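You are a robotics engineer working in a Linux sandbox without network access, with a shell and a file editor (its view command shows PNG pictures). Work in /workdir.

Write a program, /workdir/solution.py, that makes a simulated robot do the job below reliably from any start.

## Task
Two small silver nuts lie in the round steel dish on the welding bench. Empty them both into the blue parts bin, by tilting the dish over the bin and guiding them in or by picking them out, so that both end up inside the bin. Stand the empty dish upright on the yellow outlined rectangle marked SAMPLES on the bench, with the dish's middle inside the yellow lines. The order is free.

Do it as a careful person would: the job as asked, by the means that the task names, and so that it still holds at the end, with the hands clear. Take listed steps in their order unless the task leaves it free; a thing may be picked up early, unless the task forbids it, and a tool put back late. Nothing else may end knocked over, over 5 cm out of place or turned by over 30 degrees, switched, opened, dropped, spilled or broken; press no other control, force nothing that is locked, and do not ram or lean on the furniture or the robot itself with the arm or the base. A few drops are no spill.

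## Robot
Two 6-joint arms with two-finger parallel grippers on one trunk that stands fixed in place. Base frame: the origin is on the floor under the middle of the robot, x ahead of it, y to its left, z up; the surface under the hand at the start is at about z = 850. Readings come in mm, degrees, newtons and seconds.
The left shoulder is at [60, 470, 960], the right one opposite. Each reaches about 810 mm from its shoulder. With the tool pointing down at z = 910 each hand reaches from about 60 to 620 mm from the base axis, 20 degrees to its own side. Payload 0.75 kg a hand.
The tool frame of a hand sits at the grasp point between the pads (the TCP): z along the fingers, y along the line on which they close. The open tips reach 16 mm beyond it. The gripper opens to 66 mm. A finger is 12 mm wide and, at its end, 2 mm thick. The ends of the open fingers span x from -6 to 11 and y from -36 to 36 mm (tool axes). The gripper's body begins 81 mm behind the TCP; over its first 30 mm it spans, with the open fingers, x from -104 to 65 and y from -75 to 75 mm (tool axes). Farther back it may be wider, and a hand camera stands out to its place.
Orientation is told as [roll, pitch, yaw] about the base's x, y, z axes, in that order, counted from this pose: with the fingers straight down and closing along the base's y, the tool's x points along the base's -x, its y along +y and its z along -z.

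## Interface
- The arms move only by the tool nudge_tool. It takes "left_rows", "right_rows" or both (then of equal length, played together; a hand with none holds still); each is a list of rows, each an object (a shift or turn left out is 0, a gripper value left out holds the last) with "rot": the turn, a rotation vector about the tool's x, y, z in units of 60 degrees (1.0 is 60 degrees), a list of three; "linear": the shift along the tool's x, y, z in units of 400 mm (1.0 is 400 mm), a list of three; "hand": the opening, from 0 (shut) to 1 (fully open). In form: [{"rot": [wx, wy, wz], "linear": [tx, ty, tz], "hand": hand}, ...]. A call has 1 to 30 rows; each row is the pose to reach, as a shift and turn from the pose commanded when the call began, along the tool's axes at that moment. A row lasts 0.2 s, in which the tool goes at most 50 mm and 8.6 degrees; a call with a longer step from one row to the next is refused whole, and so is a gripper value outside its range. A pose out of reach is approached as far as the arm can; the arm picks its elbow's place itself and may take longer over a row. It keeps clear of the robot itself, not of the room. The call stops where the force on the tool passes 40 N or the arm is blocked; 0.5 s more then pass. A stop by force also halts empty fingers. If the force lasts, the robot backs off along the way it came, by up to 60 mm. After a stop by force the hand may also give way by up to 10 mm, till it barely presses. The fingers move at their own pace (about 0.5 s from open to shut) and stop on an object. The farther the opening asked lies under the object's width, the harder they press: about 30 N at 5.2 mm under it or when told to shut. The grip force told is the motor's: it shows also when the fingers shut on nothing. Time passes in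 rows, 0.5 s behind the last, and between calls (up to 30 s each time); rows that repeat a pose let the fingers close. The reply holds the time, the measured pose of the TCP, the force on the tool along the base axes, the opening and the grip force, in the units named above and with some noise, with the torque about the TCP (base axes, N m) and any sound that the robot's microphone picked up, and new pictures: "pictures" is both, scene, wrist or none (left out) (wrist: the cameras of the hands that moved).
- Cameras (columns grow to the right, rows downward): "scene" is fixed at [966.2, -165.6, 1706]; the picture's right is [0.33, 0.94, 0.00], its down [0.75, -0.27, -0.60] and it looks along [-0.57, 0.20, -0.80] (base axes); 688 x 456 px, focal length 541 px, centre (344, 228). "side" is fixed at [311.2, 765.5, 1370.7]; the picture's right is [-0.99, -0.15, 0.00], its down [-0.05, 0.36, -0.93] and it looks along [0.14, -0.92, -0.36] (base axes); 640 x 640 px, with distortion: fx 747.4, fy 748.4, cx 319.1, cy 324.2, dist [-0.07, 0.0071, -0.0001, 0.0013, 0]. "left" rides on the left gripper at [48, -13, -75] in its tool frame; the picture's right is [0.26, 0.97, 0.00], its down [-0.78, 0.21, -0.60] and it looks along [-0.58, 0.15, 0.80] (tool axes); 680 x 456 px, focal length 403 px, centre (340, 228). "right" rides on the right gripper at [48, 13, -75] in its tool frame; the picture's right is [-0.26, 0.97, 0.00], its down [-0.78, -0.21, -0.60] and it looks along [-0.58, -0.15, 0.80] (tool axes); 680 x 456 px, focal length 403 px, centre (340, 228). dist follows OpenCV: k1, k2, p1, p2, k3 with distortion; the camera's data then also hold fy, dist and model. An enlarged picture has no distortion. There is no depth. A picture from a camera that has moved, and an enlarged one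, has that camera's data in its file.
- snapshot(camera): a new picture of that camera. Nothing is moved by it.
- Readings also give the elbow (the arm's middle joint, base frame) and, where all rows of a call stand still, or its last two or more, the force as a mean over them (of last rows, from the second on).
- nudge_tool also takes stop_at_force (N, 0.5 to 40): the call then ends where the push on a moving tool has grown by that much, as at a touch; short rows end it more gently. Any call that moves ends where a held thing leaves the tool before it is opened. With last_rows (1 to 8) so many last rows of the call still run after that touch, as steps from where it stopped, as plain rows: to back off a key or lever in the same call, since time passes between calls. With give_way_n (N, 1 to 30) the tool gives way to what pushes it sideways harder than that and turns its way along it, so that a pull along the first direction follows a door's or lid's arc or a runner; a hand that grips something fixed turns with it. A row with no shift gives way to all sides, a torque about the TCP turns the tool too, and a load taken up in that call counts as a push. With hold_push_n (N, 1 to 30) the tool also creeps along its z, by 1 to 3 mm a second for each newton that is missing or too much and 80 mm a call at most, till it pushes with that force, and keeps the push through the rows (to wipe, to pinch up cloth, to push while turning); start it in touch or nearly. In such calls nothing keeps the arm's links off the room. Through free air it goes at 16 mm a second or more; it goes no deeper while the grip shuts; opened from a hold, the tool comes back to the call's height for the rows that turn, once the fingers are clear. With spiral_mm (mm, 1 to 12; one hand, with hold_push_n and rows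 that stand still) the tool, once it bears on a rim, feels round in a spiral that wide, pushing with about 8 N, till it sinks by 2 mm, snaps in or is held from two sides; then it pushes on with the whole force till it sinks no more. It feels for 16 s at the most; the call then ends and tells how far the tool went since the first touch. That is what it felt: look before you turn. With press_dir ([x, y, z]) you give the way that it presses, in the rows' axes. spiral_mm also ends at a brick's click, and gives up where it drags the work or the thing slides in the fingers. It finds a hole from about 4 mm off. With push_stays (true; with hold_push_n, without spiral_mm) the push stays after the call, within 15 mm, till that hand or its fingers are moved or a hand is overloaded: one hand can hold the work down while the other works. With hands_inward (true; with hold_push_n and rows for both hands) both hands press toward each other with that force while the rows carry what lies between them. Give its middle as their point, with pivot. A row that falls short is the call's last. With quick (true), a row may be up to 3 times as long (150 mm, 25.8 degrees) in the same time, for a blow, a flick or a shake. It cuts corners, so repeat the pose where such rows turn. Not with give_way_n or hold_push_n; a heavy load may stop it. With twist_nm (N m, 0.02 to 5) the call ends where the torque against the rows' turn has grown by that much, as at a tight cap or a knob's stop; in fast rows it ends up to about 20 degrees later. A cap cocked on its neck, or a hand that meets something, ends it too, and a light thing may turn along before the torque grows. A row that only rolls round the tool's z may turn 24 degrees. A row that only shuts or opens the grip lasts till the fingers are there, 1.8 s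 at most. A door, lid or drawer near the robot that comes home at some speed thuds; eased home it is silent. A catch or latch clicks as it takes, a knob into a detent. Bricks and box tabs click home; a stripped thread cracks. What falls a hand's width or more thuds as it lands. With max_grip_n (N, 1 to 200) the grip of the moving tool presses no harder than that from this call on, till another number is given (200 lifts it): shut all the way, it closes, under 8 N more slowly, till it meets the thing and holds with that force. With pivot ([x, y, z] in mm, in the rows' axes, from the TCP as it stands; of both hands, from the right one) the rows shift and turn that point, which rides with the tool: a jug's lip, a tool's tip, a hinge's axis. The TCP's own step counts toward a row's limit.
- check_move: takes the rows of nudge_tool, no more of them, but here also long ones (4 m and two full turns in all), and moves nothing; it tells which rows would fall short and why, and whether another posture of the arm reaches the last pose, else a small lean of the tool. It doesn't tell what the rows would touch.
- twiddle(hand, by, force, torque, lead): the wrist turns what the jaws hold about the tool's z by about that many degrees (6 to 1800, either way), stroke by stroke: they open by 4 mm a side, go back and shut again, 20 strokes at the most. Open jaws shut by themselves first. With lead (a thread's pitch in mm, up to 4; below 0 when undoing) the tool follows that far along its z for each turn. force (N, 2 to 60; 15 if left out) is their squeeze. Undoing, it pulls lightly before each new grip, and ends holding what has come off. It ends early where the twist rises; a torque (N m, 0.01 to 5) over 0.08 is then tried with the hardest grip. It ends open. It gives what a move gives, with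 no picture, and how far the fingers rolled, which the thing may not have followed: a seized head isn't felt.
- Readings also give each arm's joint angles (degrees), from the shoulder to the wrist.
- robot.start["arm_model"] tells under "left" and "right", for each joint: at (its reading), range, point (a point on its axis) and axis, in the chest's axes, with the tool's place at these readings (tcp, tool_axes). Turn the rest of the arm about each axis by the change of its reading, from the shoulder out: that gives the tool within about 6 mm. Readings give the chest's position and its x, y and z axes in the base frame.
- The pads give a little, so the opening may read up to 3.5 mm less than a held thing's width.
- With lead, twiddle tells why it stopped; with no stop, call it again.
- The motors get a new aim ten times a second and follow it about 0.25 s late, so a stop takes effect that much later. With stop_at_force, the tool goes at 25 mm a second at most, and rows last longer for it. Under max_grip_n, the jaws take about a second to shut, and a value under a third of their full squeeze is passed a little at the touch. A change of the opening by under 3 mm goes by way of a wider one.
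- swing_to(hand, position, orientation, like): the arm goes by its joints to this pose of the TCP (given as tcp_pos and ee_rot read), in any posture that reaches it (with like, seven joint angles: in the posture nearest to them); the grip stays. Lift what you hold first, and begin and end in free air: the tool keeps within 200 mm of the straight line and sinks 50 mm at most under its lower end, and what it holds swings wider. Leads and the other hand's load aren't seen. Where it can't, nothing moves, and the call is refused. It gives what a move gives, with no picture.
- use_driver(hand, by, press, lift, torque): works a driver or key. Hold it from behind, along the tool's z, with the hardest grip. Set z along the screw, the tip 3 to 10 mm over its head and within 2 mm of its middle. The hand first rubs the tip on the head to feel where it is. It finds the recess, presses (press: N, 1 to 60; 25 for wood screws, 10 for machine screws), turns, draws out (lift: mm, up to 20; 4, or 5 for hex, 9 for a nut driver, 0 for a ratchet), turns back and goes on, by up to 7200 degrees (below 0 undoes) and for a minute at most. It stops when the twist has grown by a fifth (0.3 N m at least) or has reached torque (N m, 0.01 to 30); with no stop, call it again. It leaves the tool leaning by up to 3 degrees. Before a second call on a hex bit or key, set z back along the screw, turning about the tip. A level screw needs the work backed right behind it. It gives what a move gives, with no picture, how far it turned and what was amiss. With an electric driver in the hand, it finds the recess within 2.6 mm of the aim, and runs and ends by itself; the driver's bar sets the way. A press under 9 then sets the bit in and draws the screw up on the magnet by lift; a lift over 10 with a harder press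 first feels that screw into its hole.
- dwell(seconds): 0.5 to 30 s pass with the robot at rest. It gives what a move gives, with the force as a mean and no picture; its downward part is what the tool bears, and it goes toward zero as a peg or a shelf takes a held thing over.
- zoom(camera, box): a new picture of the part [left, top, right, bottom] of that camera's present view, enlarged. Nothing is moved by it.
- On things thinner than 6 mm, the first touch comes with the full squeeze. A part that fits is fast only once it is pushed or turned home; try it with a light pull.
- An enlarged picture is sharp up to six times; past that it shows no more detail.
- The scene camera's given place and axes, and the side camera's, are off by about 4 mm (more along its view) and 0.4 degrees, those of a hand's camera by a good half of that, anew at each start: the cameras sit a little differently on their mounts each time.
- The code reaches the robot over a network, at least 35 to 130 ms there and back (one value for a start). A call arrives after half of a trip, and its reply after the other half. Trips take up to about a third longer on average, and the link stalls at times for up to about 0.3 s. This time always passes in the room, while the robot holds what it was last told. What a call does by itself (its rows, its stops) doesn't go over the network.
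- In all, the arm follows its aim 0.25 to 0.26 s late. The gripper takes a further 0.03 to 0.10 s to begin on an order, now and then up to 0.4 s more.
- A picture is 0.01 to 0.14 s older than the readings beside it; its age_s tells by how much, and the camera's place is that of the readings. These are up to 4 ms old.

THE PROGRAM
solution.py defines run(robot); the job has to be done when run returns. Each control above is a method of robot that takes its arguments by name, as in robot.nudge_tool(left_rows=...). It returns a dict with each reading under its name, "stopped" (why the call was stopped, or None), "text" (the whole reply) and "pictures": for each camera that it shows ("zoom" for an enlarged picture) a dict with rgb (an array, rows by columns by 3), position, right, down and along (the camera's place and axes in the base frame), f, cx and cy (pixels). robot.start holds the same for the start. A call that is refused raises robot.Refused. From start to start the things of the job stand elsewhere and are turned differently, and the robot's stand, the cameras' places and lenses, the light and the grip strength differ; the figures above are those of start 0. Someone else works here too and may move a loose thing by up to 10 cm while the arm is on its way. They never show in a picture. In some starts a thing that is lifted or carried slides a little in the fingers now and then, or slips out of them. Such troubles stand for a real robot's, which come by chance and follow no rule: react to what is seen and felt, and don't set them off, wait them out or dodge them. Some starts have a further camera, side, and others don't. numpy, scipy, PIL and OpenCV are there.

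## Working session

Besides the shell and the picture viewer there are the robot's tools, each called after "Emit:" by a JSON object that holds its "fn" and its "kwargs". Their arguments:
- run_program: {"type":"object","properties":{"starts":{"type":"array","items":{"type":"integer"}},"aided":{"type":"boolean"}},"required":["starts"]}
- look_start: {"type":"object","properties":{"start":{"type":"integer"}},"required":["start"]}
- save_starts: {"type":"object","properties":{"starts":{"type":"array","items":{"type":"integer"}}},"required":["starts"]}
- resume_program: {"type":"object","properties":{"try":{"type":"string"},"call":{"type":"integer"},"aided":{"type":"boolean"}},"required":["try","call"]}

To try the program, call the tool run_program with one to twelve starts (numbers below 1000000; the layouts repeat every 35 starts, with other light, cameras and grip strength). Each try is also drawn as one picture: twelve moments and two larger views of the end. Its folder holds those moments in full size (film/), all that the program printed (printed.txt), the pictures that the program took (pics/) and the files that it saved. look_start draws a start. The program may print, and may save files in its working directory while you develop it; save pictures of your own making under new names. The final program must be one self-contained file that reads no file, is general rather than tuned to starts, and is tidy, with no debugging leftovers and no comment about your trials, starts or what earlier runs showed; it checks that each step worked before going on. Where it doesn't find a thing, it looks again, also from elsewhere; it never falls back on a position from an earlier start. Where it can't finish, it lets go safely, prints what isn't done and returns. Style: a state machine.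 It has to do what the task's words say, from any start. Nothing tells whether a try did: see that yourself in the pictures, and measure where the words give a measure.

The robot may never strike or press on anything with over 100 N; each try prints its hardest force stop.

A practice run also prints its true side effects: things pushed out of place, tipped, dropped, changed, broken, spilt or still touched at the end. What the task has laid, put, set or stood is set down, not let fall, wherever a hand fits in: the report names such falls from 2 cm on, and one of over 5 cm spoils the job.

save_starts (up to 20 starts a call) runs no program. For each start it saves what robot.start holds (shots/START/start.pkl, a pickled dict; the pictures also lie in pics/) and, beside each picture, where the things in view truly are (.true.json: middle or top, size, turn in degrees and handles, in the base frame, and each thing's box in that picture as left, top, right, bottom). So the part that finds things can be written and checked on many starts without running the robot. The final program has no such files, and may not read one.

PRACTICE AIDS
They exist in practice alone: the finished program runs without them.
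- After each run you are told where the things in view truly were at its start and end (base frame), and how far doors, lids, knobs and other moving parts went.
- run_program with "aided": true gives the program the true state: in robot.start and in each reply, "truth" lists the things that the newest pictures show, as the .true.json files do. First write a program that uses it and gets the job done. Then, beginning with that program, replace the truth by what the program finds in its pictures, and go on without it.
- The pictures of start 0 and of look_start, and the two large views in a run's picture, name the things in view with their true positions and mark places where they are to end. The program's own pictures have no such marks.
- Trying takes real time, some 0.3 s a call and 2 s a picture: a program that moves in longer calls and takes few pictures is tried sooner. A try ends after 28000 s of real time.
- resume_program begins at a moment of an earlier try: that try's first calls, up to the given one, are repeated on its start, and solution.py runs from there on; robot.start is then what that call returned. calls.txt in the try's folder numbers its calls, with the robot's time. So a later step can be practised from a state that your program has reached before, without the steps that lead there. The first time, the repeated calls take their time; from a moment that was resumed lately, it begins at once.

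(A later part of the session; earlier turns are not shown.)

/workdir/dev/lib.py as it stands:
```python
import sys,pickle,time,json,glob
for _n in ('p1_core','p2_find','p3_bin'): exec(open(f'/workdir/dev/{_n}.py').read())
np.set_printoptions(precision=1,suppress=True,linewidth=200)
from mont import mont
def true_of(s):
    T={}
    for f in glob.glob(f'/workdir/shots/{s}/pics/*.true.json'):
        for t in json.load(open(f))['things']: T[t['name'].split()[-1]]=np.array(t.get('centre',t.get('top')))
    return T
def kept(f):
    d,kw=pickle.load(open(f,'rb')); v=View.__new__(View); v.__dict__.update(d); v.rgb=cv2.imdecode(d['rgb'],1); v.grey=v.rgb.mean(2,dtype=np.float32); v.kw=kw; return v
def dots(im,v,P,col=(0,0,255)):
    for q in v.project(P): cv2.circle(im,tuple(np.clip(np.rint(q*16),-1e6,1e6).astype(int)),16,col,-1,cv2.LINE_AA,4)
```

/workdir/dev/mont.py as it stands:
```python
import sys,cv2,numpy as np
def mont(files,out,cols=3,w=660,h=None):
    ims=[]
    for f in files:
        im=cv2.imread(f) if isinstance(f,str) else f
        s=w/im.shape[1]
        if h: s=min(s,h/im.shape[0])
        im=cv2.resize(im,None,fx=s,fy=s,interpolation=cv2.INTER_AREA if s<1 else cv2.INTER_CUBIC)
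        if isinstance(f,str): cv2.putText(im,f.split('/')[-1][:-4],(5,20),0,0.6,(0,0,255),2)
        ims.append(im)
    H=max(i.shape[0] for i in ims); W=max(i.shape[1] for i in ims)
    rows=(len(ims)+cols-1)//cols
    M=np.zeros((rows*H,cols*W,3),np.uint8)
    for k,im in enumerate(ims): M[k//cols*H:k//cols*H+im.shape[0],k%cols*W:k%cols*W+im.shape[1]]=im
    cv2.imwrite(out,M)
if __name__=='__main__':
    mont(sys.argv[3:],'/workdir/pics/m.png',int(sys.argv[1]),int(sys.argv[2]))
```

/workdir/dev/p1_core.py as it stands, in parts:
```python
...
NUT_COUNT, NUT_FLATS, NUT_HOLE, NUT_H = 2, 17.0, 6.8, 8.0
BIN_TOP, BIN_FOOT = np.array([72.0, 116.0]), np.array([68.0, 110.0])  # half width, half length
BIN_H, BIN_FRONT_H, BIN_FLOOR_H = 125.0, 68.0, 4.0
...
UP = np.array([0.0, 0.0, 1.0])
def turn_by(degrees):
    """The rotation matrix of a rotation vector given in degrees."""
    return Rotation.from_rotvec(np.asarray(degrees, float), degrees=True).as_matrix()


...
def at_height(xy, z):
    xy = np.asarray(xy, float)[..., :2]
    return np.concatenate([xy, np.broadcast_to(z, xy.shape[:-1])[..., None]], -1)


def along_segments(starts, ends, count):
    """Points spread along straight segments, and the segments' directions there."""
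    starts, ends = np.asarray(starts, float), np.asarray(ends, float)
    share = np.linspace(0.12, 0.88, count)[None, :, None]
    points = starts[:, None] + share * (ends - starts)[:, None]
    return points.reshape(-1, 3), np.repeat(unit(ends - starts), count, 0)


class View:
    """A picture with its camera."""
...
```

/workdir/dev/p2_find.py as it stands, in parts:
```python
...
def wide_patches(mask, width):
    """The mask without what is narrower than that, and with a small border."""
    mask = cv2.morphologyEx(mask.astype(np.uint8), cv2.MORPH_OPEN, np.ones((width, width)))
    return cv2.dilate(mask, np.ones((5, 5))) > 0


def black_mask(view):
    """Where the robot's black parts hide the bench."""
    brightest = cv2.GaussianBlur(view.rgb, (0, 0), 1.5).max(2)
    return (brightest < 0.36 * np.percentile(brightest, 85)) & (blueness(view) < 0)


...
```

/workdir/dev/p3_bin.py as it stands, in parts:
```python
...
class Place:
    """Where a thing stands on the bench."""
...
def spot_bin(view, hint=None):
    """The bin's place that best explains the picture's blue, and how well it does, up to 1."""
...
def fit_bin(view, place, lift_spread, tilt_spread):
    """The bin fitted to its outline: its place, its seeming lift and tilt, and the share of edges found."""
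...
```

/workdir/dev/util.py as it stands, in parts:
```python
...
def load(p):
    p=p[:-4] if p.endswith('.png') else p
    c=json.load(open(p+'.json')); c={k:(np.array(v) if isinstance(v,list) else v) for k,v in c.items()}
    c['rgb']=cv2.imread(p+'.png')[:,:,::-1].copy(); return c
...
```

```bash
cd /workdir/dev; sed -i 's/np.array(\[72.0, 116.0\]), np.array(\[68.0, 110.0\])/np.array([72.0, 117.0]), np.array([70.0, 110.5])/' p1_core.py
cat > t_binw.py <<'E'
from lib import *
out=[]
V=[(kept(f),(570,150)) for f in sorted(glob.glob('../runs/005_start16/v*_bin.pkl'))[:2]]
for s in (1,2,5,9,12,22): V.append((View(pickle.load(open(f'../runs/004_start{s}/log.pkl','rb'))[8]['cam']),true_of(s)['bin'][:2]))
for v,T in V:
    b,q=spot_bin(v,Place(np.array(T,float),0.)); b2,l,ti,sh=fit_bin(v,b,5,3)
    print(b.middle-T,'%.1f %.2f'%(b.turn,q),'|',b2.middle-T,'%.1f lift %.1f'%(b2.turn,l),ti,'%.2f'%sh)
    im=v.rgb[:,:,::-1].copy(); im[wide_patches(black_mask(v),15)]=(0,60,0)
    p,_=along_segments(BIN_EDGES[:,0],BIN_EDGES[:,1],24); dots(im,v,(p-125*UP)@(turn_by([*ti,0])@turn_by(b2.turn*UP)).T+at_height(b2.middle,975+l)); out.append(im)
mont(out,'../pics/m.png',4,480)
E
python3 t_binw.py
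```

```text
[-0.4  0.3] -2.1 0.79 | [-0.8  0.7] -1.0 lift -1.1 [0.4 0.7] 0.97
[-17.9   6.2] -5.6 0.76 | [-18.    4.8] -3.9 lift 0.1 [-0.1  0.2] 0.35
[-5.8  6.7] -2.5 0.97 | [-5.4  7.2] -0.8 lift -1.9 [0.6 2.2] 0.89
[-0.8  5.1] -5.6 0.85 | [-3.   1.1] -1.8 lift 0.8 [ 0.6 -2.6] 0.84
[ -1.6 -11.7] 0.5 0.98 | [ -0.5 -12.5] 1.4 lift 0.0 [-0.5  1.2] 0.96
[ -2.  -60.8] -5.6 0.95 | [  1.4 -60.8] -2.6 lift -2.8 [ 3.4 -1.7] 0.89
[ 0.3 20.2] -4.4 0.98 | [-0.  17.2] 1.5 lift 0.2 [-0.1  0.2] 0.96
[-3.8 -8.8] 0.5 0.76 | [ -3.3 -12.6] 0.4 lift 0.2 [ 0.1 -0.8] 0.88
```

View /workdir/pics/m.png

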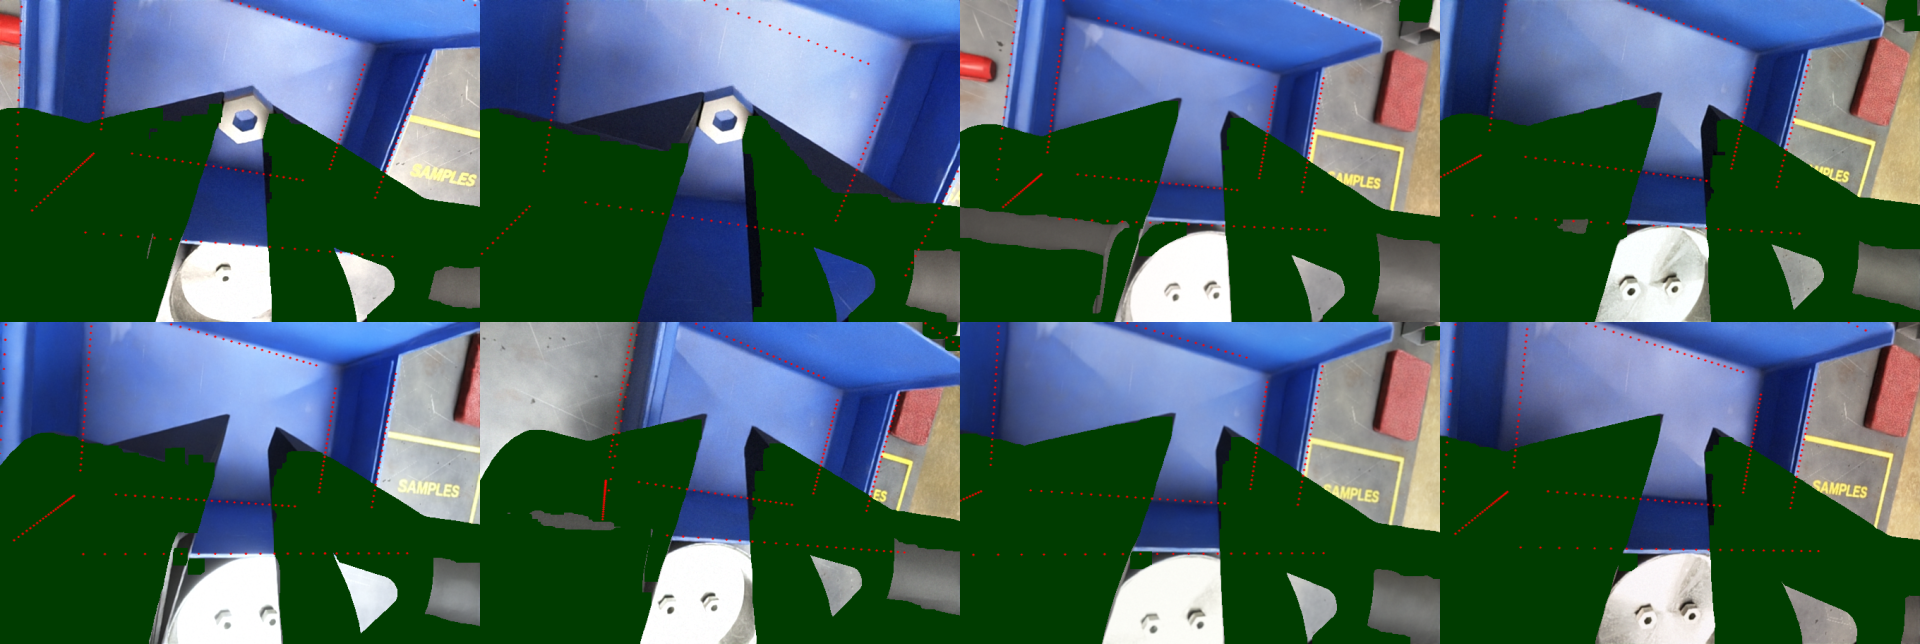

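```bash
cd /workdir && ls . dev runs && cat dev/p1_core.py
```

```text
.:
dev
lsstarts.py
pics
runs
shots
solution.py
start0

dev:
base.py
lib.py
log.py
mont.py
p1_core.py
p2_find.py
p3_bin.py
p4_arm.py
reach.py
reach2.py
t_bindims.py
t_binw.py
t_dims.py
t_dish0.py
t_nuts.py
t_scene.py
t_tips.py
util.py
x1.py

runs:
003_start0
004_start1
004_start12
004_start13
004_start16
004_start2
004_start22
004_start5
004_start9
005_start16
import copy
from dataclasses import dataclass

import cv2
import numpy as np
from scipy.ndimage import gaussian_filter1d, map_coordinates, maximum_filter
from scipy.optimize import least_squares, minimize
from scipy.signal import fftconvolve
from scipy.spatial.transform import Rotation

# The things of the job: lengths in mm, heights above the bench.
BENCH_Z = 850.0
BENCH_MIDDLE, BENCH_HALF = np.array([520.0, 40.0]), 460.0
DISH_RIM_R, DISH_RIM_H = 74.6, 41.3
DISH_FLOOR_R, DISH_FLOOR_H = 63.1, 14.0
NUT_COUNT, NUT_FLATS, NUT_HOLE, NUT_H = 2, 17.0, 6.8, 8.0
BIN_TOP, BIN_FOOT = np.array([72.0, 117.0]), np.array([70.0, 110.5])  # half width, half length
BIN_H, BIN_FRONT_H, BIN_FLOOR_H = 125.0, 68.0, 4.0
MARK_HALF = np.array([82.0, 55.0])  # to the middle of the yellow lines

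UP = np.array([0.0, 0.0, 1.0])


def turn_by(degrees):
    """The rotation matrix of a rotation vector given in degrees."""
    return Rotation.from_rotvec(np.asarray(degrees, float), degrees=True).as_matrix()


def heading(degrees):
    a = np.radians(degrees)
    return np.stack([np.cos(a), np.sin(a)], -1)


def unit(v):
    return v / (np.linalg.norm(v, axis=-1, keepdims=True) + 1e-9)


def at_height(xy, z):
    xy = np.asarray(xy, float)[..., :2]
    return np.concatenate([xy, np.broadcast_to(z, xy.shape[:-1])[..., None]], -1)


def along_segments(starts, ends, count):
    """Points spread along straight segments, and the segments' directions there."""
    starts, ends = np.asarray(starts, float), np.asarray(ends, float)
    share = np.linspace(0.12, 0.88, count)[None, :, None]
    points = starts[:, None] + share * (ends - starts)[:, None]
    return points.reshape(-1, 3), np.repeat(unit(ends - starts), count, 0)


class View:
    """A picture with its camera."""

    def __init__(self, picture):
        self.rgb = np.asarray(picture["rgb"])
        self.grey = self.rgb.mean(2, dtype=np.float32)
        self.position = np.array(picture["position"], float)
        self.axes = np.array([picture[k] for k in ("right", "down", "along")], float)
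        self.focal = np.array([picture["f"], picture.get("fy", picture["f"])], float)
        self.centre = np.array([picture["cx"], picture["cy"]], float) - 0.5
        self.radial = np.array(picture.get("dist", [0.0, 0.0]), float)[:2]
        self.size = np.array(self.grey.shape[::-1])

    def project(self, points):
        local = (np.asarray(points, float) - self.position) @ self.axes.T
        xy = local[..., :2] / np.maximum(local[..., 2:], 1e-3)
        r2 = np.minimum((xy * xy).sum(-1, keepdims=True), 1.0)
        return self.centre + self.focal * xy * (1 + self.radial[0] * r2 + self.radial[1] * r2 * r2)

    def shows(self, points, border=2):
        uv = self.project(points)
        return ((uv >= border) & (uv <= self.size - 1 - border)).all(-1)

    def pixels_per_mm(self, points):
        return self.focal[0] / np.maximum((np.asarray(points) - self.position) @ self.axes[2], 1.0)

    def from_above(self, image, middle, z, half, step):
        """The image redrawn as a square map of the plane at height z, and the map's x, y."""
        steps = np.arange(-half, half + step / 2, step)
        xy = np.stack(np.meshgrid(steps, steps), -1) + np.asarray(middle)[:2]
        uv = self.project(at_height(xy, z)).astype(np.float32)
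        shrink = step * self.pixels_per_mm(at_height(middle, z))
        if shrink > 1.3:
            image = cv2.GaussianBlur(image, (0, 0), min(0.4 * shrink, 4.0))
        return cv2.remap(image, uv[..., 0], uv[..., 1], cv2.INTER_LINEAR, borderValue=np.nan), xy

    def shifted(self, shift, turn=(0, 0, 0), about=(0, 0, 0)):
        """The same picture with its camera turned about a point and then shifted."""
        other, rotation = copy.copy(self), turn_by(turn)
        other.position = rotation @ (self.position - about) + about + shift
        other.axes = self.axes @ rotation.T
        return other


def edge_directions(image, faint=2.0):
    """Each pixel's edge as a complex number: twice the edge's angle, length from 0 to 1."""
    smooth = cv2.GaussianBlur(image, (0, 0), 1.0)
    slope = np.nan_to_num(cv2.Sobel(smooth, cv2.CV_32F, 1, 0) + 1j * cv2.Sobel(smooth, cv2.CV_32F, 0, 1)) / 8
    return slope * slope / (abs(slope) ** 2 + faint ** 2)


def outline_match(edges, points, directions, step, blur=0.8):
    """For every place on a map: how well the edges round it follow a flat outline, up to 1."""
    cells = points[:, :2] / step
    half = int(abs(cells).max() + 4)
    wanted = np.conj((directions[:, 1] - 1j * directions[:, 0]) ** 2) / len(points)
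    kernel = np.zeros((2 * half + 1, 2 * half + 1), np.complex64)
    index = np.rint(half - cells).astype(int)
    np.add.at(kernel, (index[:, 1], index[:, 0]), wanted)
    return cv2.GaussianBlur(fftconvolve(edges, kernel, "same").real, (0, 0), blur)


def fit_edges(view, image, outline, guess, spread, reaches, faint=3.0):
    """Fits the numbers of a model so that its outline lies on the image's edges.

    outline(numbers) gives points, their directions and their kinds: 1 for a step in
    brightness, 2 for a thin bright line, 0 for a hidden point. spread tells how far each
    number may be from the guess, reaches how far (mm) to search in each round. Returns the
    numbers and the share of the points in view that found their edge.
    """
    guess = np.array(guess, float)
    numbers, share = guess.copy(), 0.0
    for reach in reaches:
        points, directions, kinds = outline(numbers)
        uv, scale = view.project(points), view.pixels_per_mm(points)
        along = unit(view.project(points + 0.1 * directions) - uv)
        across = along[:, ::-1] * [1, -1]
        seen = (kinds > 0) & view.shows(points, 5)
        if seen.sum() < 8:
            return numbers, 0.0
        pixels = np.median(scale[seen])
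        search = max(reach * pixels, 2.0)
        offsets = np.arange(-int(2 * search) - 8, int(2 * search) + 9) / 2
        probes = uv[:, None, None] + offsets[:, None, None] * across[:, None, None]
        probes = probes + np.arange(-2, 3)[:, None] * along[:, None, None]
        profile = map_coordinates(image, [probes[..., 1], probes[..., 0]], order=1, mode="nearest")
        seen &= np.isfinite(profile).all((1, 2))
        profile = np.nan_to_num(profile)
        width = np.clip(0.9 * pixels, 2.0, 4.0)
        step = 2 * abs(gaussian_filter1d(profile.mean(2), 2.0, axis=1, order=1))
        line = -2 * width * gaussian_filter1d(profile.mean(2), width, axis=1, order=2)
        askew = abs(np.gradient(gaussian_filter1d(profile, 2.0, axis=1), axis=2).mean(2))
        strength = np.maximum(np.where(kinds[:, None] == 2, line, step) - 2 * askew, 0)
        peaks = (strength == maximum_filter(strength, (1, 5))) & (abs(offsets) <= search)
        best = (np.sqrt(strength) * peaks * np.exp(-0.5 * (offsets / search) ** 2)).argmax(1)
        weight = seen * np.minimum((strength * peaks)[np.arange(len(best)), best] / faint, 1)
        found = uv + offsets[best, None] * across

        def misses(x):
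            return ((view.project(outline(x)[0]) - found) * across).sum(1)

        def residuals(x):
            off = misses(x) / max(search / 5, 0.7)
            softened = np.sign(off) * np.sqrt(np.log1p(off * off))
            return np.r_[weight * softened * np.sqrt(100 / len(off)), (x - guess) / spread]

        numbers = least_squares(residuals, numbers, x_scale=np.minimum(spread, 1), max_nfev=12).x
        share = ((abs(misses(numbers)) < max(1.2, 0.5 * pixels)) & (weight > 0.5)).sum() / max(seen.sum(), 0.5 * (kinds > 0).sum())
    return numbers, share
```

```bash
cd /workdir && cat dev/p2_find.py dev/p3_bin.py
```

```text
# ---------------------------------------------------------------- seeing the dish and the nuts

def dish_outline(view, centre, tilt=(0, 0)):
    """The rim and the floor's edge of a dish whose floor has its middle at centre."""
    out = at_height(heading(np.arange(0, 360, 3)), 0)
    rotation = turn_by([*tilt, 0])
    rim = (out * DISH_RIM_R + UP * (DISH_RIM_H - DISH_FLOOR_H)) @ rotation.T + centre
    floor = (out * DISH_FLOOR_R) @ rotation.T + centre
    sight = view.position - floor
    open_to_view = (sight * out).sum(1) < 0.3 * sight[:, 2]
    round_about = np.cross(UP, out) @ rotation.T
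    return (np.vstack([rim, floor]), np.vstack([round_about, round_about]),
            np.r_[np.full(len(rim), 2), open_to_view.astype(int)])


def blueness(view):
    """Above zero on the bin's blue, below zero on the bench."""
    red, green, blue = view.rgb.astype(np.float32).transpose(2, 0, 1)
    return 100 * np.minimum(0.7 * blue - red - 5, 2 * (0.87 * blue - green)) / (blue + 20)


def wide_patches(mask, width):
    """The mask without what is narrower than that, and with a small border."""
    mask = cv2.morphologyEx(mask.astype(np.uint8), cv2.MORPH_OPEN, np.ones((width, width)))
    return cv2.dilate(mask, np.ones((5, 5))) > 0


def black_mask(view):
    """Where the robot's black parts hide the bench."""
    brightest = cv2.GaussianBlur(view.rgb, (0, 0), 1.5).max(2)
    return (brightest < 0.36 * np.percentile(brightest, 85)) & (blueness(view) < 0)


def steel_only(view):
    """The grey picture without the robot and the bin."""
    return np.where(wide_patches(black_mask(view) | (blueness(view) > 0), 21), np.float32(np.nan), view.grey)


def spot_dish(view, middle, half, lifts=(0,)):
    """The best match of the dish's two circles: its score and the middle of the floor."""
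    step, best, image = 1.5, (0.0, None), steel_only(view)
    out = at_height(heading(np.arange(0, 360, 1.5)), 0)
    for lift in lifts:
        match = 0
        for radius, height in ((DISH_RIM_R, DISH_RIM_H), (DISH_FLOOR_R, DISH_FLOOR_H)):
            plan, xy = view.from_above(image, middle, BENCH_Z + height + lift, half + 85, step)
            match = match + outline_match(edge_directions(plan), out * radius, np.cross(UP, out), step, 1.2) / 2
        match[abs(xy - middle[:2]).max(-1) > half] = 0
        cell = np.unravel_index(match.argmax(), match.shape)
        if match[cell] > best[0]:
            best = (match[cell], at_height(xy[cell], BENCH_Z + DISH_FLOOR_H + lift))
    return best


def fit_dish(view, centre, lift_spread, tilt_spread):
    """The middle of the dish's floor, its tilt, and the share of its edges that were found."""
    image, best = steel_only(view), (centre, np.zeros(2), 0.0)
    spread = np.array([20, 20, lift_spread, tilt_spread, tilt_spread])
    for tilt in [(0, 0), *(tilt_spread * heading(np.arange(0, 360, 60)))]:
        numbers, share = fit_edges(view, image, lambda x: dish_outline(view, x[:3], x[3:]),
                                   [*centre, *tilt], spread, (4, 3, 2, 1.2), faint=2.0)
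        if share > best[2]:
            best = (numbers[:3], numbers[3:], share)
        if share > 0.85:
            break
    return best


@dataclass
class Nut:
    top: np.ndarray  # the middle of its upper face
    turn: float  # the heading that one of its flats faces
    score: float


def nut_outline(turn, to_camera, count=8):
    """The edges of a flat-lying nut that show from that side, about the middle of its top."""
    corners = at_height(heading(turn + 30 + 60 * np.arange(7)), 0) / np.sqrt(3)
    outer, hole, down = corners * NUT_FLATS, corners * NUT_HOLE, -NUT_H * UP
    near = heading(turn + 60 + 60 * np.arange(6)) @ to_camera[:2] > 0.15 * to_camera[2]
    starts = np.vstack([outer[:-1], hole[:-1], outer[:-1] + down])
    ends = np.vstack([outer[1:], hole[1:], outer[1:] + down])
    points, directions = along_segments(starts, ends, count)
    return points, directions, np.repeat(np.r_[np.ones(12, int), near], count)


def spot_nuts(view, middle, half, top_z, image=None):
    """Places that look like a flat-lying nut, the best first."""
    step = 0.4
    image = steel_only(view) if image is None else image
    plan, xy = view.from_above(image, middle, top_z, half + 16, step)
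    edges = edge_directions(plan, 1.5)
    to_camera = view.position - at_height(middle, top_z)
    turns, matches = np.arange(0, 60, 10), []
    for turn in turns:
        points, directions, kinds = nut_outline(turn, to_camera, 16)
        flat = points - points[:, 2:] * to_camera / to_camera[2]
        matches.append(outline_match(edges, flat[kinds > 0], directions[kinds > 0], step, 1.0))
    match = np.max(matches, 0) * (np.linalg.norm(xy - middle[:2], axis=-1) <= half)
    nuts = []
    while len(nuts) < 5 and match.max() > 0.05:
        cell = np.unravel_index(match.argmax(), match.shape)
        nuts.append(Nut(at_height(xy[cell], top_z), float(turns[np.argmax([m[cell] for m in matches])]), match[cell]))
        match[np.linalg.norm(xy - xy[cell], axis=-1) < NUT_FLATS - 2] = 0
    return nuts


def fit_nut(view, nut):
    """The nut placed exactly on its edges, and the share of them that were found."""
    to_camera = view.position - nut.top

    def outline(x):
        points, directions, kinds = nut_outline(x[3], to_camera)
        return points + x[:3], directions, kinds

    numbers, share = fit_edges(view, view.grey, outline, [*nut.top, nut.turn],
                               np.array([5, 5, 0.01, 10]), (1.0, 0.6), faint=2.0)
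    return Nut(numbers[:3], numbers[3], nut.score), share


# ---------------------------------------------------------------- seeing the bin and the mark

@dataclass
class Place:
    """Where a thing stands on the bench."""
    middle: np.ndarray
    turn: float

    def to_base(self, points):
        return np.asarray(points, float) @ turn_by(self.turn * UP).T + at_height(self.middle, BENCH_Z)

    def to_own(self, points):
        return (np.asarray(points, float) - at_height(self.middle, BENCH_Z)) @ turn_by(self.turn * UP)


def bin_corners(height):
    """The bin's outer corners at a height, in its own frame; the first two are at its low front."""
    half = BIN_FOOT + (BIN_TOP - BIN_FOOT) * height / BIN_H
    return at_height(half * [[-1, -1], [1, -1], [1, 1], [-1, 1]], height)


FOOT, LIP, TOP = bin_corners(0), bin_corners(BIN_FRONT_H), bin_corners(BIN_H)
BIN_FACES = np.array([FOOT, [FOOT[0], FOOT[1], LIP[1], LIP[0]]]
                     + [[FOOT[i], FOOT[i - 3], TOP[i - 3], TOP[i]] for i in (1, 2, 3)])
BIN_EDGES = np.array([[LIP[0], LIP[1]]] + [[TOP[i], TOP[i - 3]] for i in (1, 2, 3)]
                     + [[FOOT[i], FOOT[i - 3]] for i in range(4)] + [[FOOT[i], TOP[i]] for i in (2, 3)])


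def bin_silhouette(view, place, shrink=1):
    mask = np.zeros(view.size[::-1] // shrink, np.uint8)
    faces = (view.project(place.to_base(BIN_FACES)) + 0.5) / shrink - 0.5
    for face in np.rint(np.clip(faces, -3000, 3000) * 16).astype(np.int32):
        cv2.fillConvexPoly(mask, face, 1, shift=4)
    return mask


def spot_bin(view, hint=None):
    """The bin's place that best explains the picture's blue, and how well it does, up to 1."""
    shrink = 3
    blue, hidden = blueness(view) > 0, wide_patches(black_mask(view), 5)
    worth = np.where(blue, 1, np.where(hidden, 0, -0.7)).astype(np.float32)
    worth = cv2.resize(worth, tuple(int(n) for n in view.size // shrink), interpolation=cv2.INTER_AREA)

    def loss(x):
        return -float((worth * bin_silhouette(view, Place(x[:2], x[2]), shrink)).sum())

    if hint is None:
        plan, xy = view.from_above(blue.astype(np.float32), BENCH_MIDDLE, BENCH_Z + BIN_H / 2, BENCH_HALF, 5)
        dense = cv2.blur(np.nan_to_num(plan), (31, 31))
        middle = xy[np.unravel_index(cv2.GaussianBlur(dense, (0, 0), 5).argmax(), dense.shape)]
        guesses = [[*middle, turn] for turn in range(0, 360, 45)]
    else:
        around = [[*hint.middle + 60 * heading(angle), hint.turn] for angle in range(0, 360, 45)]
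        guesses = [[*hint.middle, hint.turn], min(around, key=loss)]
    simplex = np.vstack([np.zeros(3), np.diag([20, 20, 12])])
    fits = [minimize(loss, guess, method="Nelder-Mead", options={
        "initial_simplex": guess + simplex, "xatol": 0.5, "fatol": 2}) for guess in guesses]
    best = min(fits, key=lambda fit: fit.fun)
    if hint is not None and fits[0].fun < 0.97 * best.fun:
        best = fits[0]
    place = Place(best.x[:2], best.x[2])
    inside = bin_silhouette(view, place) > 0
    near = cv2.dilate(inside.astype(np.uint8), np.ones((41, 41))) > 0
    return place, (blue & inside).sum() / max((near & blue | inside & ~hidden).sum(), 0.4 * inside.sum(), 1)


def fit_bin(view, place, lift_spread, tilt_spread):
    """The bin fitted to its outline: its place, its seeming lift and tilt, and the share of edges found."""
    points, directions = along_segments(BIN_EDGES[:, 0], BIN_EDGES[:, 1], 24)
    solid = cv2.erode(bin_silhouette(view, place), np.ones((7, 7)))
    uv = np.clip(np.rint(view.project(place.to_base(points))).astype(int), 0, view.size - 1)
    kinds = (1 - solid[uv[:, 1], uv[:, 0]].astype(int)) * view.shows(place.to_base(points))

    def outline(x):
        rotation = turn_by([x[4], x[5], 0]) @ turn_by(x[3] * UP)
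        return (points - BIN_H * UP) @ rotation.T + x[:3], directions @ rotation.T, kinds

    image = np.clip(blueness(view), -25, 25) * 3
    image[wide_patches(black_mask(view), 15)] = np.nan
    spread = np.array([20, 20, lift_spread, 10, tilt_spread, tilt_spread])
    guess = [*place.middle, BENCH_Z + BIN_H, place.turn, 0, 0]
    x, share = fit_edges(view, image, outline, guess, spread, (10, 6, 3, 2))
    return Place(x[:2], x[3]), x[2] - guess[2], x[4:], share


def spot_mark(view):
    """The yellow rectangle's place (its x is the long way) and the share of its lines that show."""
    step = 2.0
    red, green, blue = view.rgb.astype(np.float32).transpose(2, 0, 1)
    yellow = 100 * (np.minimum(red, 1.1 * green) - blue) / (green + 30)
    plan, xy = view.from_above(yellow, BENCH_MIDDLE, BENCH_Z, BENCH_HALF, step)
    lines = np.clip((cv2.morphologyEx(np.nan_to_num(plan), cv2.MORPH_TOPHAT, np.ones((9, 9))) - 2) / 8, 0, 1)
    corners = at_height(MARK_HALF * [[-1, -1], [1, -1], [1, 1], [-1, 1]], 0)
    outline = along_segments(corners, np.roll(corners, 1, 0), 30)[0]
    best = (None, 0.0)
    for turn in range(0, 180, 3):
        kernel = np.zeros((121, 121), np.float32)
        for scale, weight in ((1, 1), (0.8, -0.5), (1.2, -0.5)):
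            cells = np.rint(60 + scale * outline @ turn_by(turn * UP).T / step).astype(int)
            np.add.at(kernel, (cells[:, 1], cells[:, 0]), weight / len(outline))
        match = cv2.GaussianBlur(cv2.filter2D(lines, -1, kernel, borderType=cv2.BORDER_CONSTANT), (0, 0), 0.7)
        cell = np.unravel_index(match.argmax(), match.shape)
        if match[cell] > best[1]:
            best = (Place(xy[cell], float(turn)), match[cell])
    return best
```

```bash
cd /workdir && cat dev/p4_arm.py dev/log.py dev/x1.py
```

```text
# ---------------------------------------------------------------- the arms
# A pose is six numbers: the TCP's x, y, z, a lean about the base's x and y, and a yaw.

TOOL_DOWN = np.diag([-1.0, 1.0, -1.0])
FINGERTIPS = np.array([3.0, 0.0, 16.0])  # the point between the fingers' ends, in the tool's axes
FULL_OPENING = 66.0
WRIST_TO_TCP, WRIST_REACH = 200.0, 592.0


class Blocked(Exception):
    """A move was stopped on its way."""


class Slipped(Exception):
    """The held thing has left the fingers."""


def rotation_of(pose):
    pose = np.asarray(pose, float)
    return turn_by(at_height(pose[..., 3:5], 0)) @ turn_by(pose[..., 5:] * UP) @ TOOL_DOWN


def pose_of(position, rotation, near_yaw):
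    axis = np.cross(UP, -rotation[:, 2])
    lean = unit(axis) * np.degrees(np.arctan2(np.linalg.norm(axis), -rotation[2, 2]))
    upright = turn_by(-lean) @ rotation @ TOOL_DOWN
    yaw = np.degrees(np.arctan2(upright[1, 0], upright[0, 0]))
    return np.r_[position, lean[:2], near_yaw + (yaw - near_yaw + 180) % 360 - 180]


def tips_at(point, lean, yaw):
    """The pose that puts the fingertips at a point."""
    pose = np.r_[point, lean, yaw]
    pose[:3] -= rotation_of(pose) @ FINGERTIPS
    return pose


def tips_of(pose):
    return pose[..., :3] + rotation_of(pose) @ FINGERTIPS


def raised(pose, mm):
    return pose + np.array([0, 0, mm, 0, 0, 0])


def backed_off(pose, mm):
    """The pose drawn back along the fingers."""
    return np.r_[pose[:3] - mm * rotation_of(pose)[:, 2], pose[3:]]


def finger_outline(opening):
    """The edges of the two fingers' ends as the hand's camera sees them, in the tool's axes."""
    y = opening / 2
    starts = np.array([[-1.8, y, 16], [8.0, y + 2, 16], [-1.8, y, 16]])
    ends = np.array([[8.0, y, 16], [10.8, y + 8.2, 2], [-6.7, y + 1.3, 2]])
    mirror = np.array([1, -1, 1])
    return along_segments(np.vstack([starts, starts * mirror]), np.vstack([ends, ends * mirror]), 10)


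class Arm:
    """One arm. Poses are true ones: the readings plus the error that its camera has shown."""

    def __init__(self, robot, side):
        self.robot, self.side, self.reply = robot, side, robot.start
        model = robot.start["arm_model"][side]
        self.shoulder = np.array(robot.start["chest position"]) + model["point"][1]
        self.aim = np.zeros(6)
        self.aim = self.reading()
        self.error = np.zeros(6)
        self.mount_shift = None

    def reading(self):
        rotation = Rotation.from_euler("xyz", self.reply[self.side + "_ee_rot"], degrees=True).as_matrix()
        return pose_of(self.reply[self.side + "_tcp_pos"], rotation @ TOOL_DOWN, self.aim[5])

    @property
    def pose(self):
        return self.reading() + self.error

    @property
    def goal(self):
        return self.aim + self.error

    @property
    def lag(self):
        """How far the soft joints have left the tool from its aim."""
        return self.reading() - self.aim

    @property
    def opening(self):
        return self.reply[self.side + "_opening"]

    def stretch(self, pose):
        """The distance from the shoulder to the wrist at a true pose."""
        pose = np.asarray(pose) - self.error
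        return np.linalg.norm(pose[..., :3] - WRIST_TO_TCP * rotation_of(pose)[..., 2] - self.shoulder, axis=-1)

    def facing(self, point):
        """The heading from the shoulder to a point."""
        dx, dy = np.asarray(point)[:2] - self.shoulder[:2]
        return np.degrees(np.arctan2(dy, dx))

    def within_reach(self, pose, reach=WRIST_REACH):
        """The pose, leant toward the shoulder about the fingertips as far as the reach needs."""
        tips, lean = tips_of(pose), heading(self.facing(pose) - 90)
        for degrees in range(0, 60):
            leant = tips_at(tips, pose[3:5] + degrees * lean, pose[5])
            if self.stretch(leant) <= reach:
                return leant
        raise Blocked("the place is out of reach")

    def move(self, *poses, opening=None, speed=150.0, picture=False, **options):
        """Goes through the poses, easing into each, and leaning where the reach needs it."""
        path, last = [], self.goal
        for pose in poses:
            change = pose - last
            seconds = max(np.linalg.norm(change[:3]) / speed, np.linalg.norm(change[3:]) / 25, 0.4)
            count = int(np.ceil(seconds / 0.2))
            share = np.arange(1, count + 1) / count
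            path += [last + s * s * (3 - 2 * s) * change for s in share]
            last = pose
        path = [self.within_reach(pose, WRIST_REACH + 6) - self.error for pose in path]
        path.append(path[-1])
        while path:
            part, path = path[:30], path[30:]
            self.send(part, opening, pictures="wrist" if picture and not path else "none", **options)

    def grip(self, opening):
        self.send([self.aim] * 3, opening)

    def send(self, aims, opening, **options):
        start = rotation_of(self.aim)
        rows = [{"linear": (start.T @ (aim[:3] - self.aim[:3]) / 400).tolist(),
                 "rot": (Rotation.from_matrix(start.T @ rotation_of(aim)).as_rotvec(degrees=True) / 60).tolist()}
                for aim in aims]
        if opening is not None:
            rows[0]["hand"] = min(opening / FULL_OPENING, 1.0)
        self.reply = self.robot.nudge_tool(**{self.side + "_rows": rows}, **options)
        self.aim = aims[-1]
        LOG(self)
        if self.reply["stopped"]:
            self.aim = self.reading()
            raise Blocked(self.reply["stopped"])

    def look(self):
        """The hand camera's picture, placed where the hand truly is."""
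        pictures = self.reply.get("pictures") or {}
        if self.side not in pictures:
            pictures = self.robot.snapshot(camera=self.side)["pictures"]
        view, read, true = View(pictures[self.side]), self.reading(), self.pose
        view.position = rotation_of(read).T @ (view.position - read[:3])
        view.axes = view.axes @ rotation_of(read)
        if self.mount_shift is None:
            self.find_mount(view)
        if self.mount_shift is not None:
            view.position = view.position + self.mount_shift
        view.position = true[:3] + rotation_of(true) @ view.position
        view.axes = view.axes @ rotation_of(true).T
        return view

    def find_mount(self, view):
        """Measures on the fingers' ends how the camera sits on its mount (view in the tool's axes)."""
        points, directions = finger_outline(self.opening)
        shift, share = fit_edges(view, 60 * np.log(view.grey + 20),
                                 lambda x: (points - x, directions, np.ones(len(points))),
                                 np.zeros(3), np.full(3, 3.0), (6, 4, 2, 1))
        if share > 0.8:
            self.mount_shift = shift


import pickle, os
np.set_printoptions(precision=1, suppress=True, linewidth=200)
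_f = open('trace.txt', 'w')
def P(*a): print(*a, file=_f, flush=True)
def LOG(a):
    r = a.reply
    extra = [l for l in r['text'].split('\n') if not l.startswith(('time', 'left_', 'right_', 'chest', 'left joints', 'right joints'))]
    P('  %s t=%.1f aim' % (a.side[0], r['time']), a.aim, 'lag', a.lag, 'F', np.round(r[a.side + '_wrist_force']).astype(int), 'op', a.opening, r[a.side + '_gripper_force'], *extra)
_n = [0]
def KEEP(tag, view, **kw):
    _n[0] += 1
    d = dict(view.__dict__); d.pop('grey'); d['rgb'] = cv2.imencode('.png', d['rgb'])[1]
    pickle.dump((d, kw), open('v%02d_%s.pkl' % (_n[0], tag), 'wb'))
def truth(reply, name):
    T = reply['truth']
    T = T['things'] if isinstance(T, dict) and 'things' in T else T
    if isinstance(T, dict): T = [t for v in T.values() for t in (v['things'] if isinstance(v, dict) else v)]
    return [np.array(t.get('centre', t.get('top'))) for t in T if name in t['name']]

def look_dish(arm, guess, yaw, lean=(0,0)):
    pose = np.r_[guess[:2], 1005, lean, yaw]; pose[:2] -= 55*heading(yaw)
    pose = arm.within_reach(pose)
    arm.move(raised(pose, 30), pose, opening=66, picture=True)
    v = arm.look(); sc, c = spot_dish(v, guess, 40, range(-12, 13, 4)); c, tilt, sh = fit_dish(v, c, 10, 3)
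    P('dish', c, tilt, '%.2f %.2f' % (sc, sh), 'mount', arm.mount_shift)
    T = turn_by([*-tilt, 0]); p = arm.pose
    c2 = T@(c-p[:3])+p[:3]; arm.error[3:5] -= tilt; arm.error[2] += 864-c2[2]; c2[2] = 864
    P('error', arm.error, 'dish', c2)
    return arm.look(), c2
def run(robot):
    L, R = Arm(robot, 'left'), Arm(robot, 'right')
    L.look(); R.look()
    dish = truth(robot.start, 'dish')[0]; bn = truth(robot.start, 'bin')[0]; mark = truth(robot.start, 'yellow')[0]
    R.move(np.array([280, -350, 1100, 0, 0, 0.]))
    for k in range(2):
        v, c = look_dish(L, dish, -90)
        nut = spot_nuts(v, c, 55, 872)[0]; nut, q = fit_nut(v, nut); P('nut', nut, q)
        yaw = -90+(nut.turn+30) % 60-30
        L.move(tips_at(at_height(nut.top, 864+25)-L.lag[:3]*[0,0,0], (0, 0), yaw), opening=36, speed=80, picture=True)
        v = L.look(); nut, q = fit_nut(v, spot_nuts(v, nut.top, 12, 872)[0]); P('nut', nut, q, 'tips', tips_of(L.pose)); KEEP('hover', v)
        for h in (14, 6, 0, -3):
            want = tips_at(at_height(nut.top, 864+h), (0, 0), yaw)
            lag = L.lag if h >= 0 else lag
            L.move(want-lag, speed=25, picture=h == -3); P('tips-want', h, tips_of(L.pose)-tips_of(want))
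        L.grip(0); L.look()
        L.move(L.within_reach(raised(L.goal, 170)), picture=True)
        lean = np.array([-8, -22.])
        over = L.within_reach(tips_at([bn[0], bn[1]+40, 1020], lean, -180))
        L.move(L.within_reach(np.r_[L.goal[:5], -180])); L.move(over, picture=True); KEEP('bin', L.look())
        L.move(L.within_reach(tips_at([bn[0], bn[1]+40, 850+(90, 70)[k]], lean, -180)), speed=50, picture=True); KEEP('bin', L.look()); P('tips', tips_of(L.pose))
        L.grip(34)
        L.move(over, picture=True)
    L.move(np.array([330, 350, 1100, 0, 0, -100.]))
    az = R.facing(dish); yaw = az-90
    v, c = look_dish(R, dish, yaw, 15*heading(az-90))
    def grasp(c, az): return tips_at(at_height(c[:2]-65.5*heading(az), 864+6), 22*heading(az-90), az-90)
    g = grasp(c, az)
    R.move(backed_off(g, 50), opening=36, speed=80); R.move(backed_off(g, 20)-R.lag, speed=30); R.move(g-R.lag, speed=30, picture=True); P('tips', tips_of(R.pose)-tips_of(g))
    R.grip(0); R.look(); robot.zoom(camera='side', box=[150, 280, 450, 580])
    R.move(raised(R.goal, 45), speed=30, picture=True); P('tips', tips_of(R.pose)-tips_of(g)); robot.zoom(camera='side', box=[150, 280, 450, 580])
    z = R.goal[2]; az2 = R.facing(mark); g2 = grasp(mark, az2)
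    mid = grasp(np.array([c[0]-10, mark[1]]), (az+az2)/2); mid[2] = z
    R.move(mid, np.r_[g2[:2], z, g2[3:]], speed=100, picture=True); P('tips', tips_of(R.pose)-tips_of(g2))
    for dz in (25, 15, 5, -3, -10):
        R.move(raised(g2, dz), speed=25); P('tips', tips_of(R.pose)-tips_of(g2))
    R.grip(36); R.move(backed_off(R.goal, 70), speed=60); R.move(raised(R.goal, 80))
```

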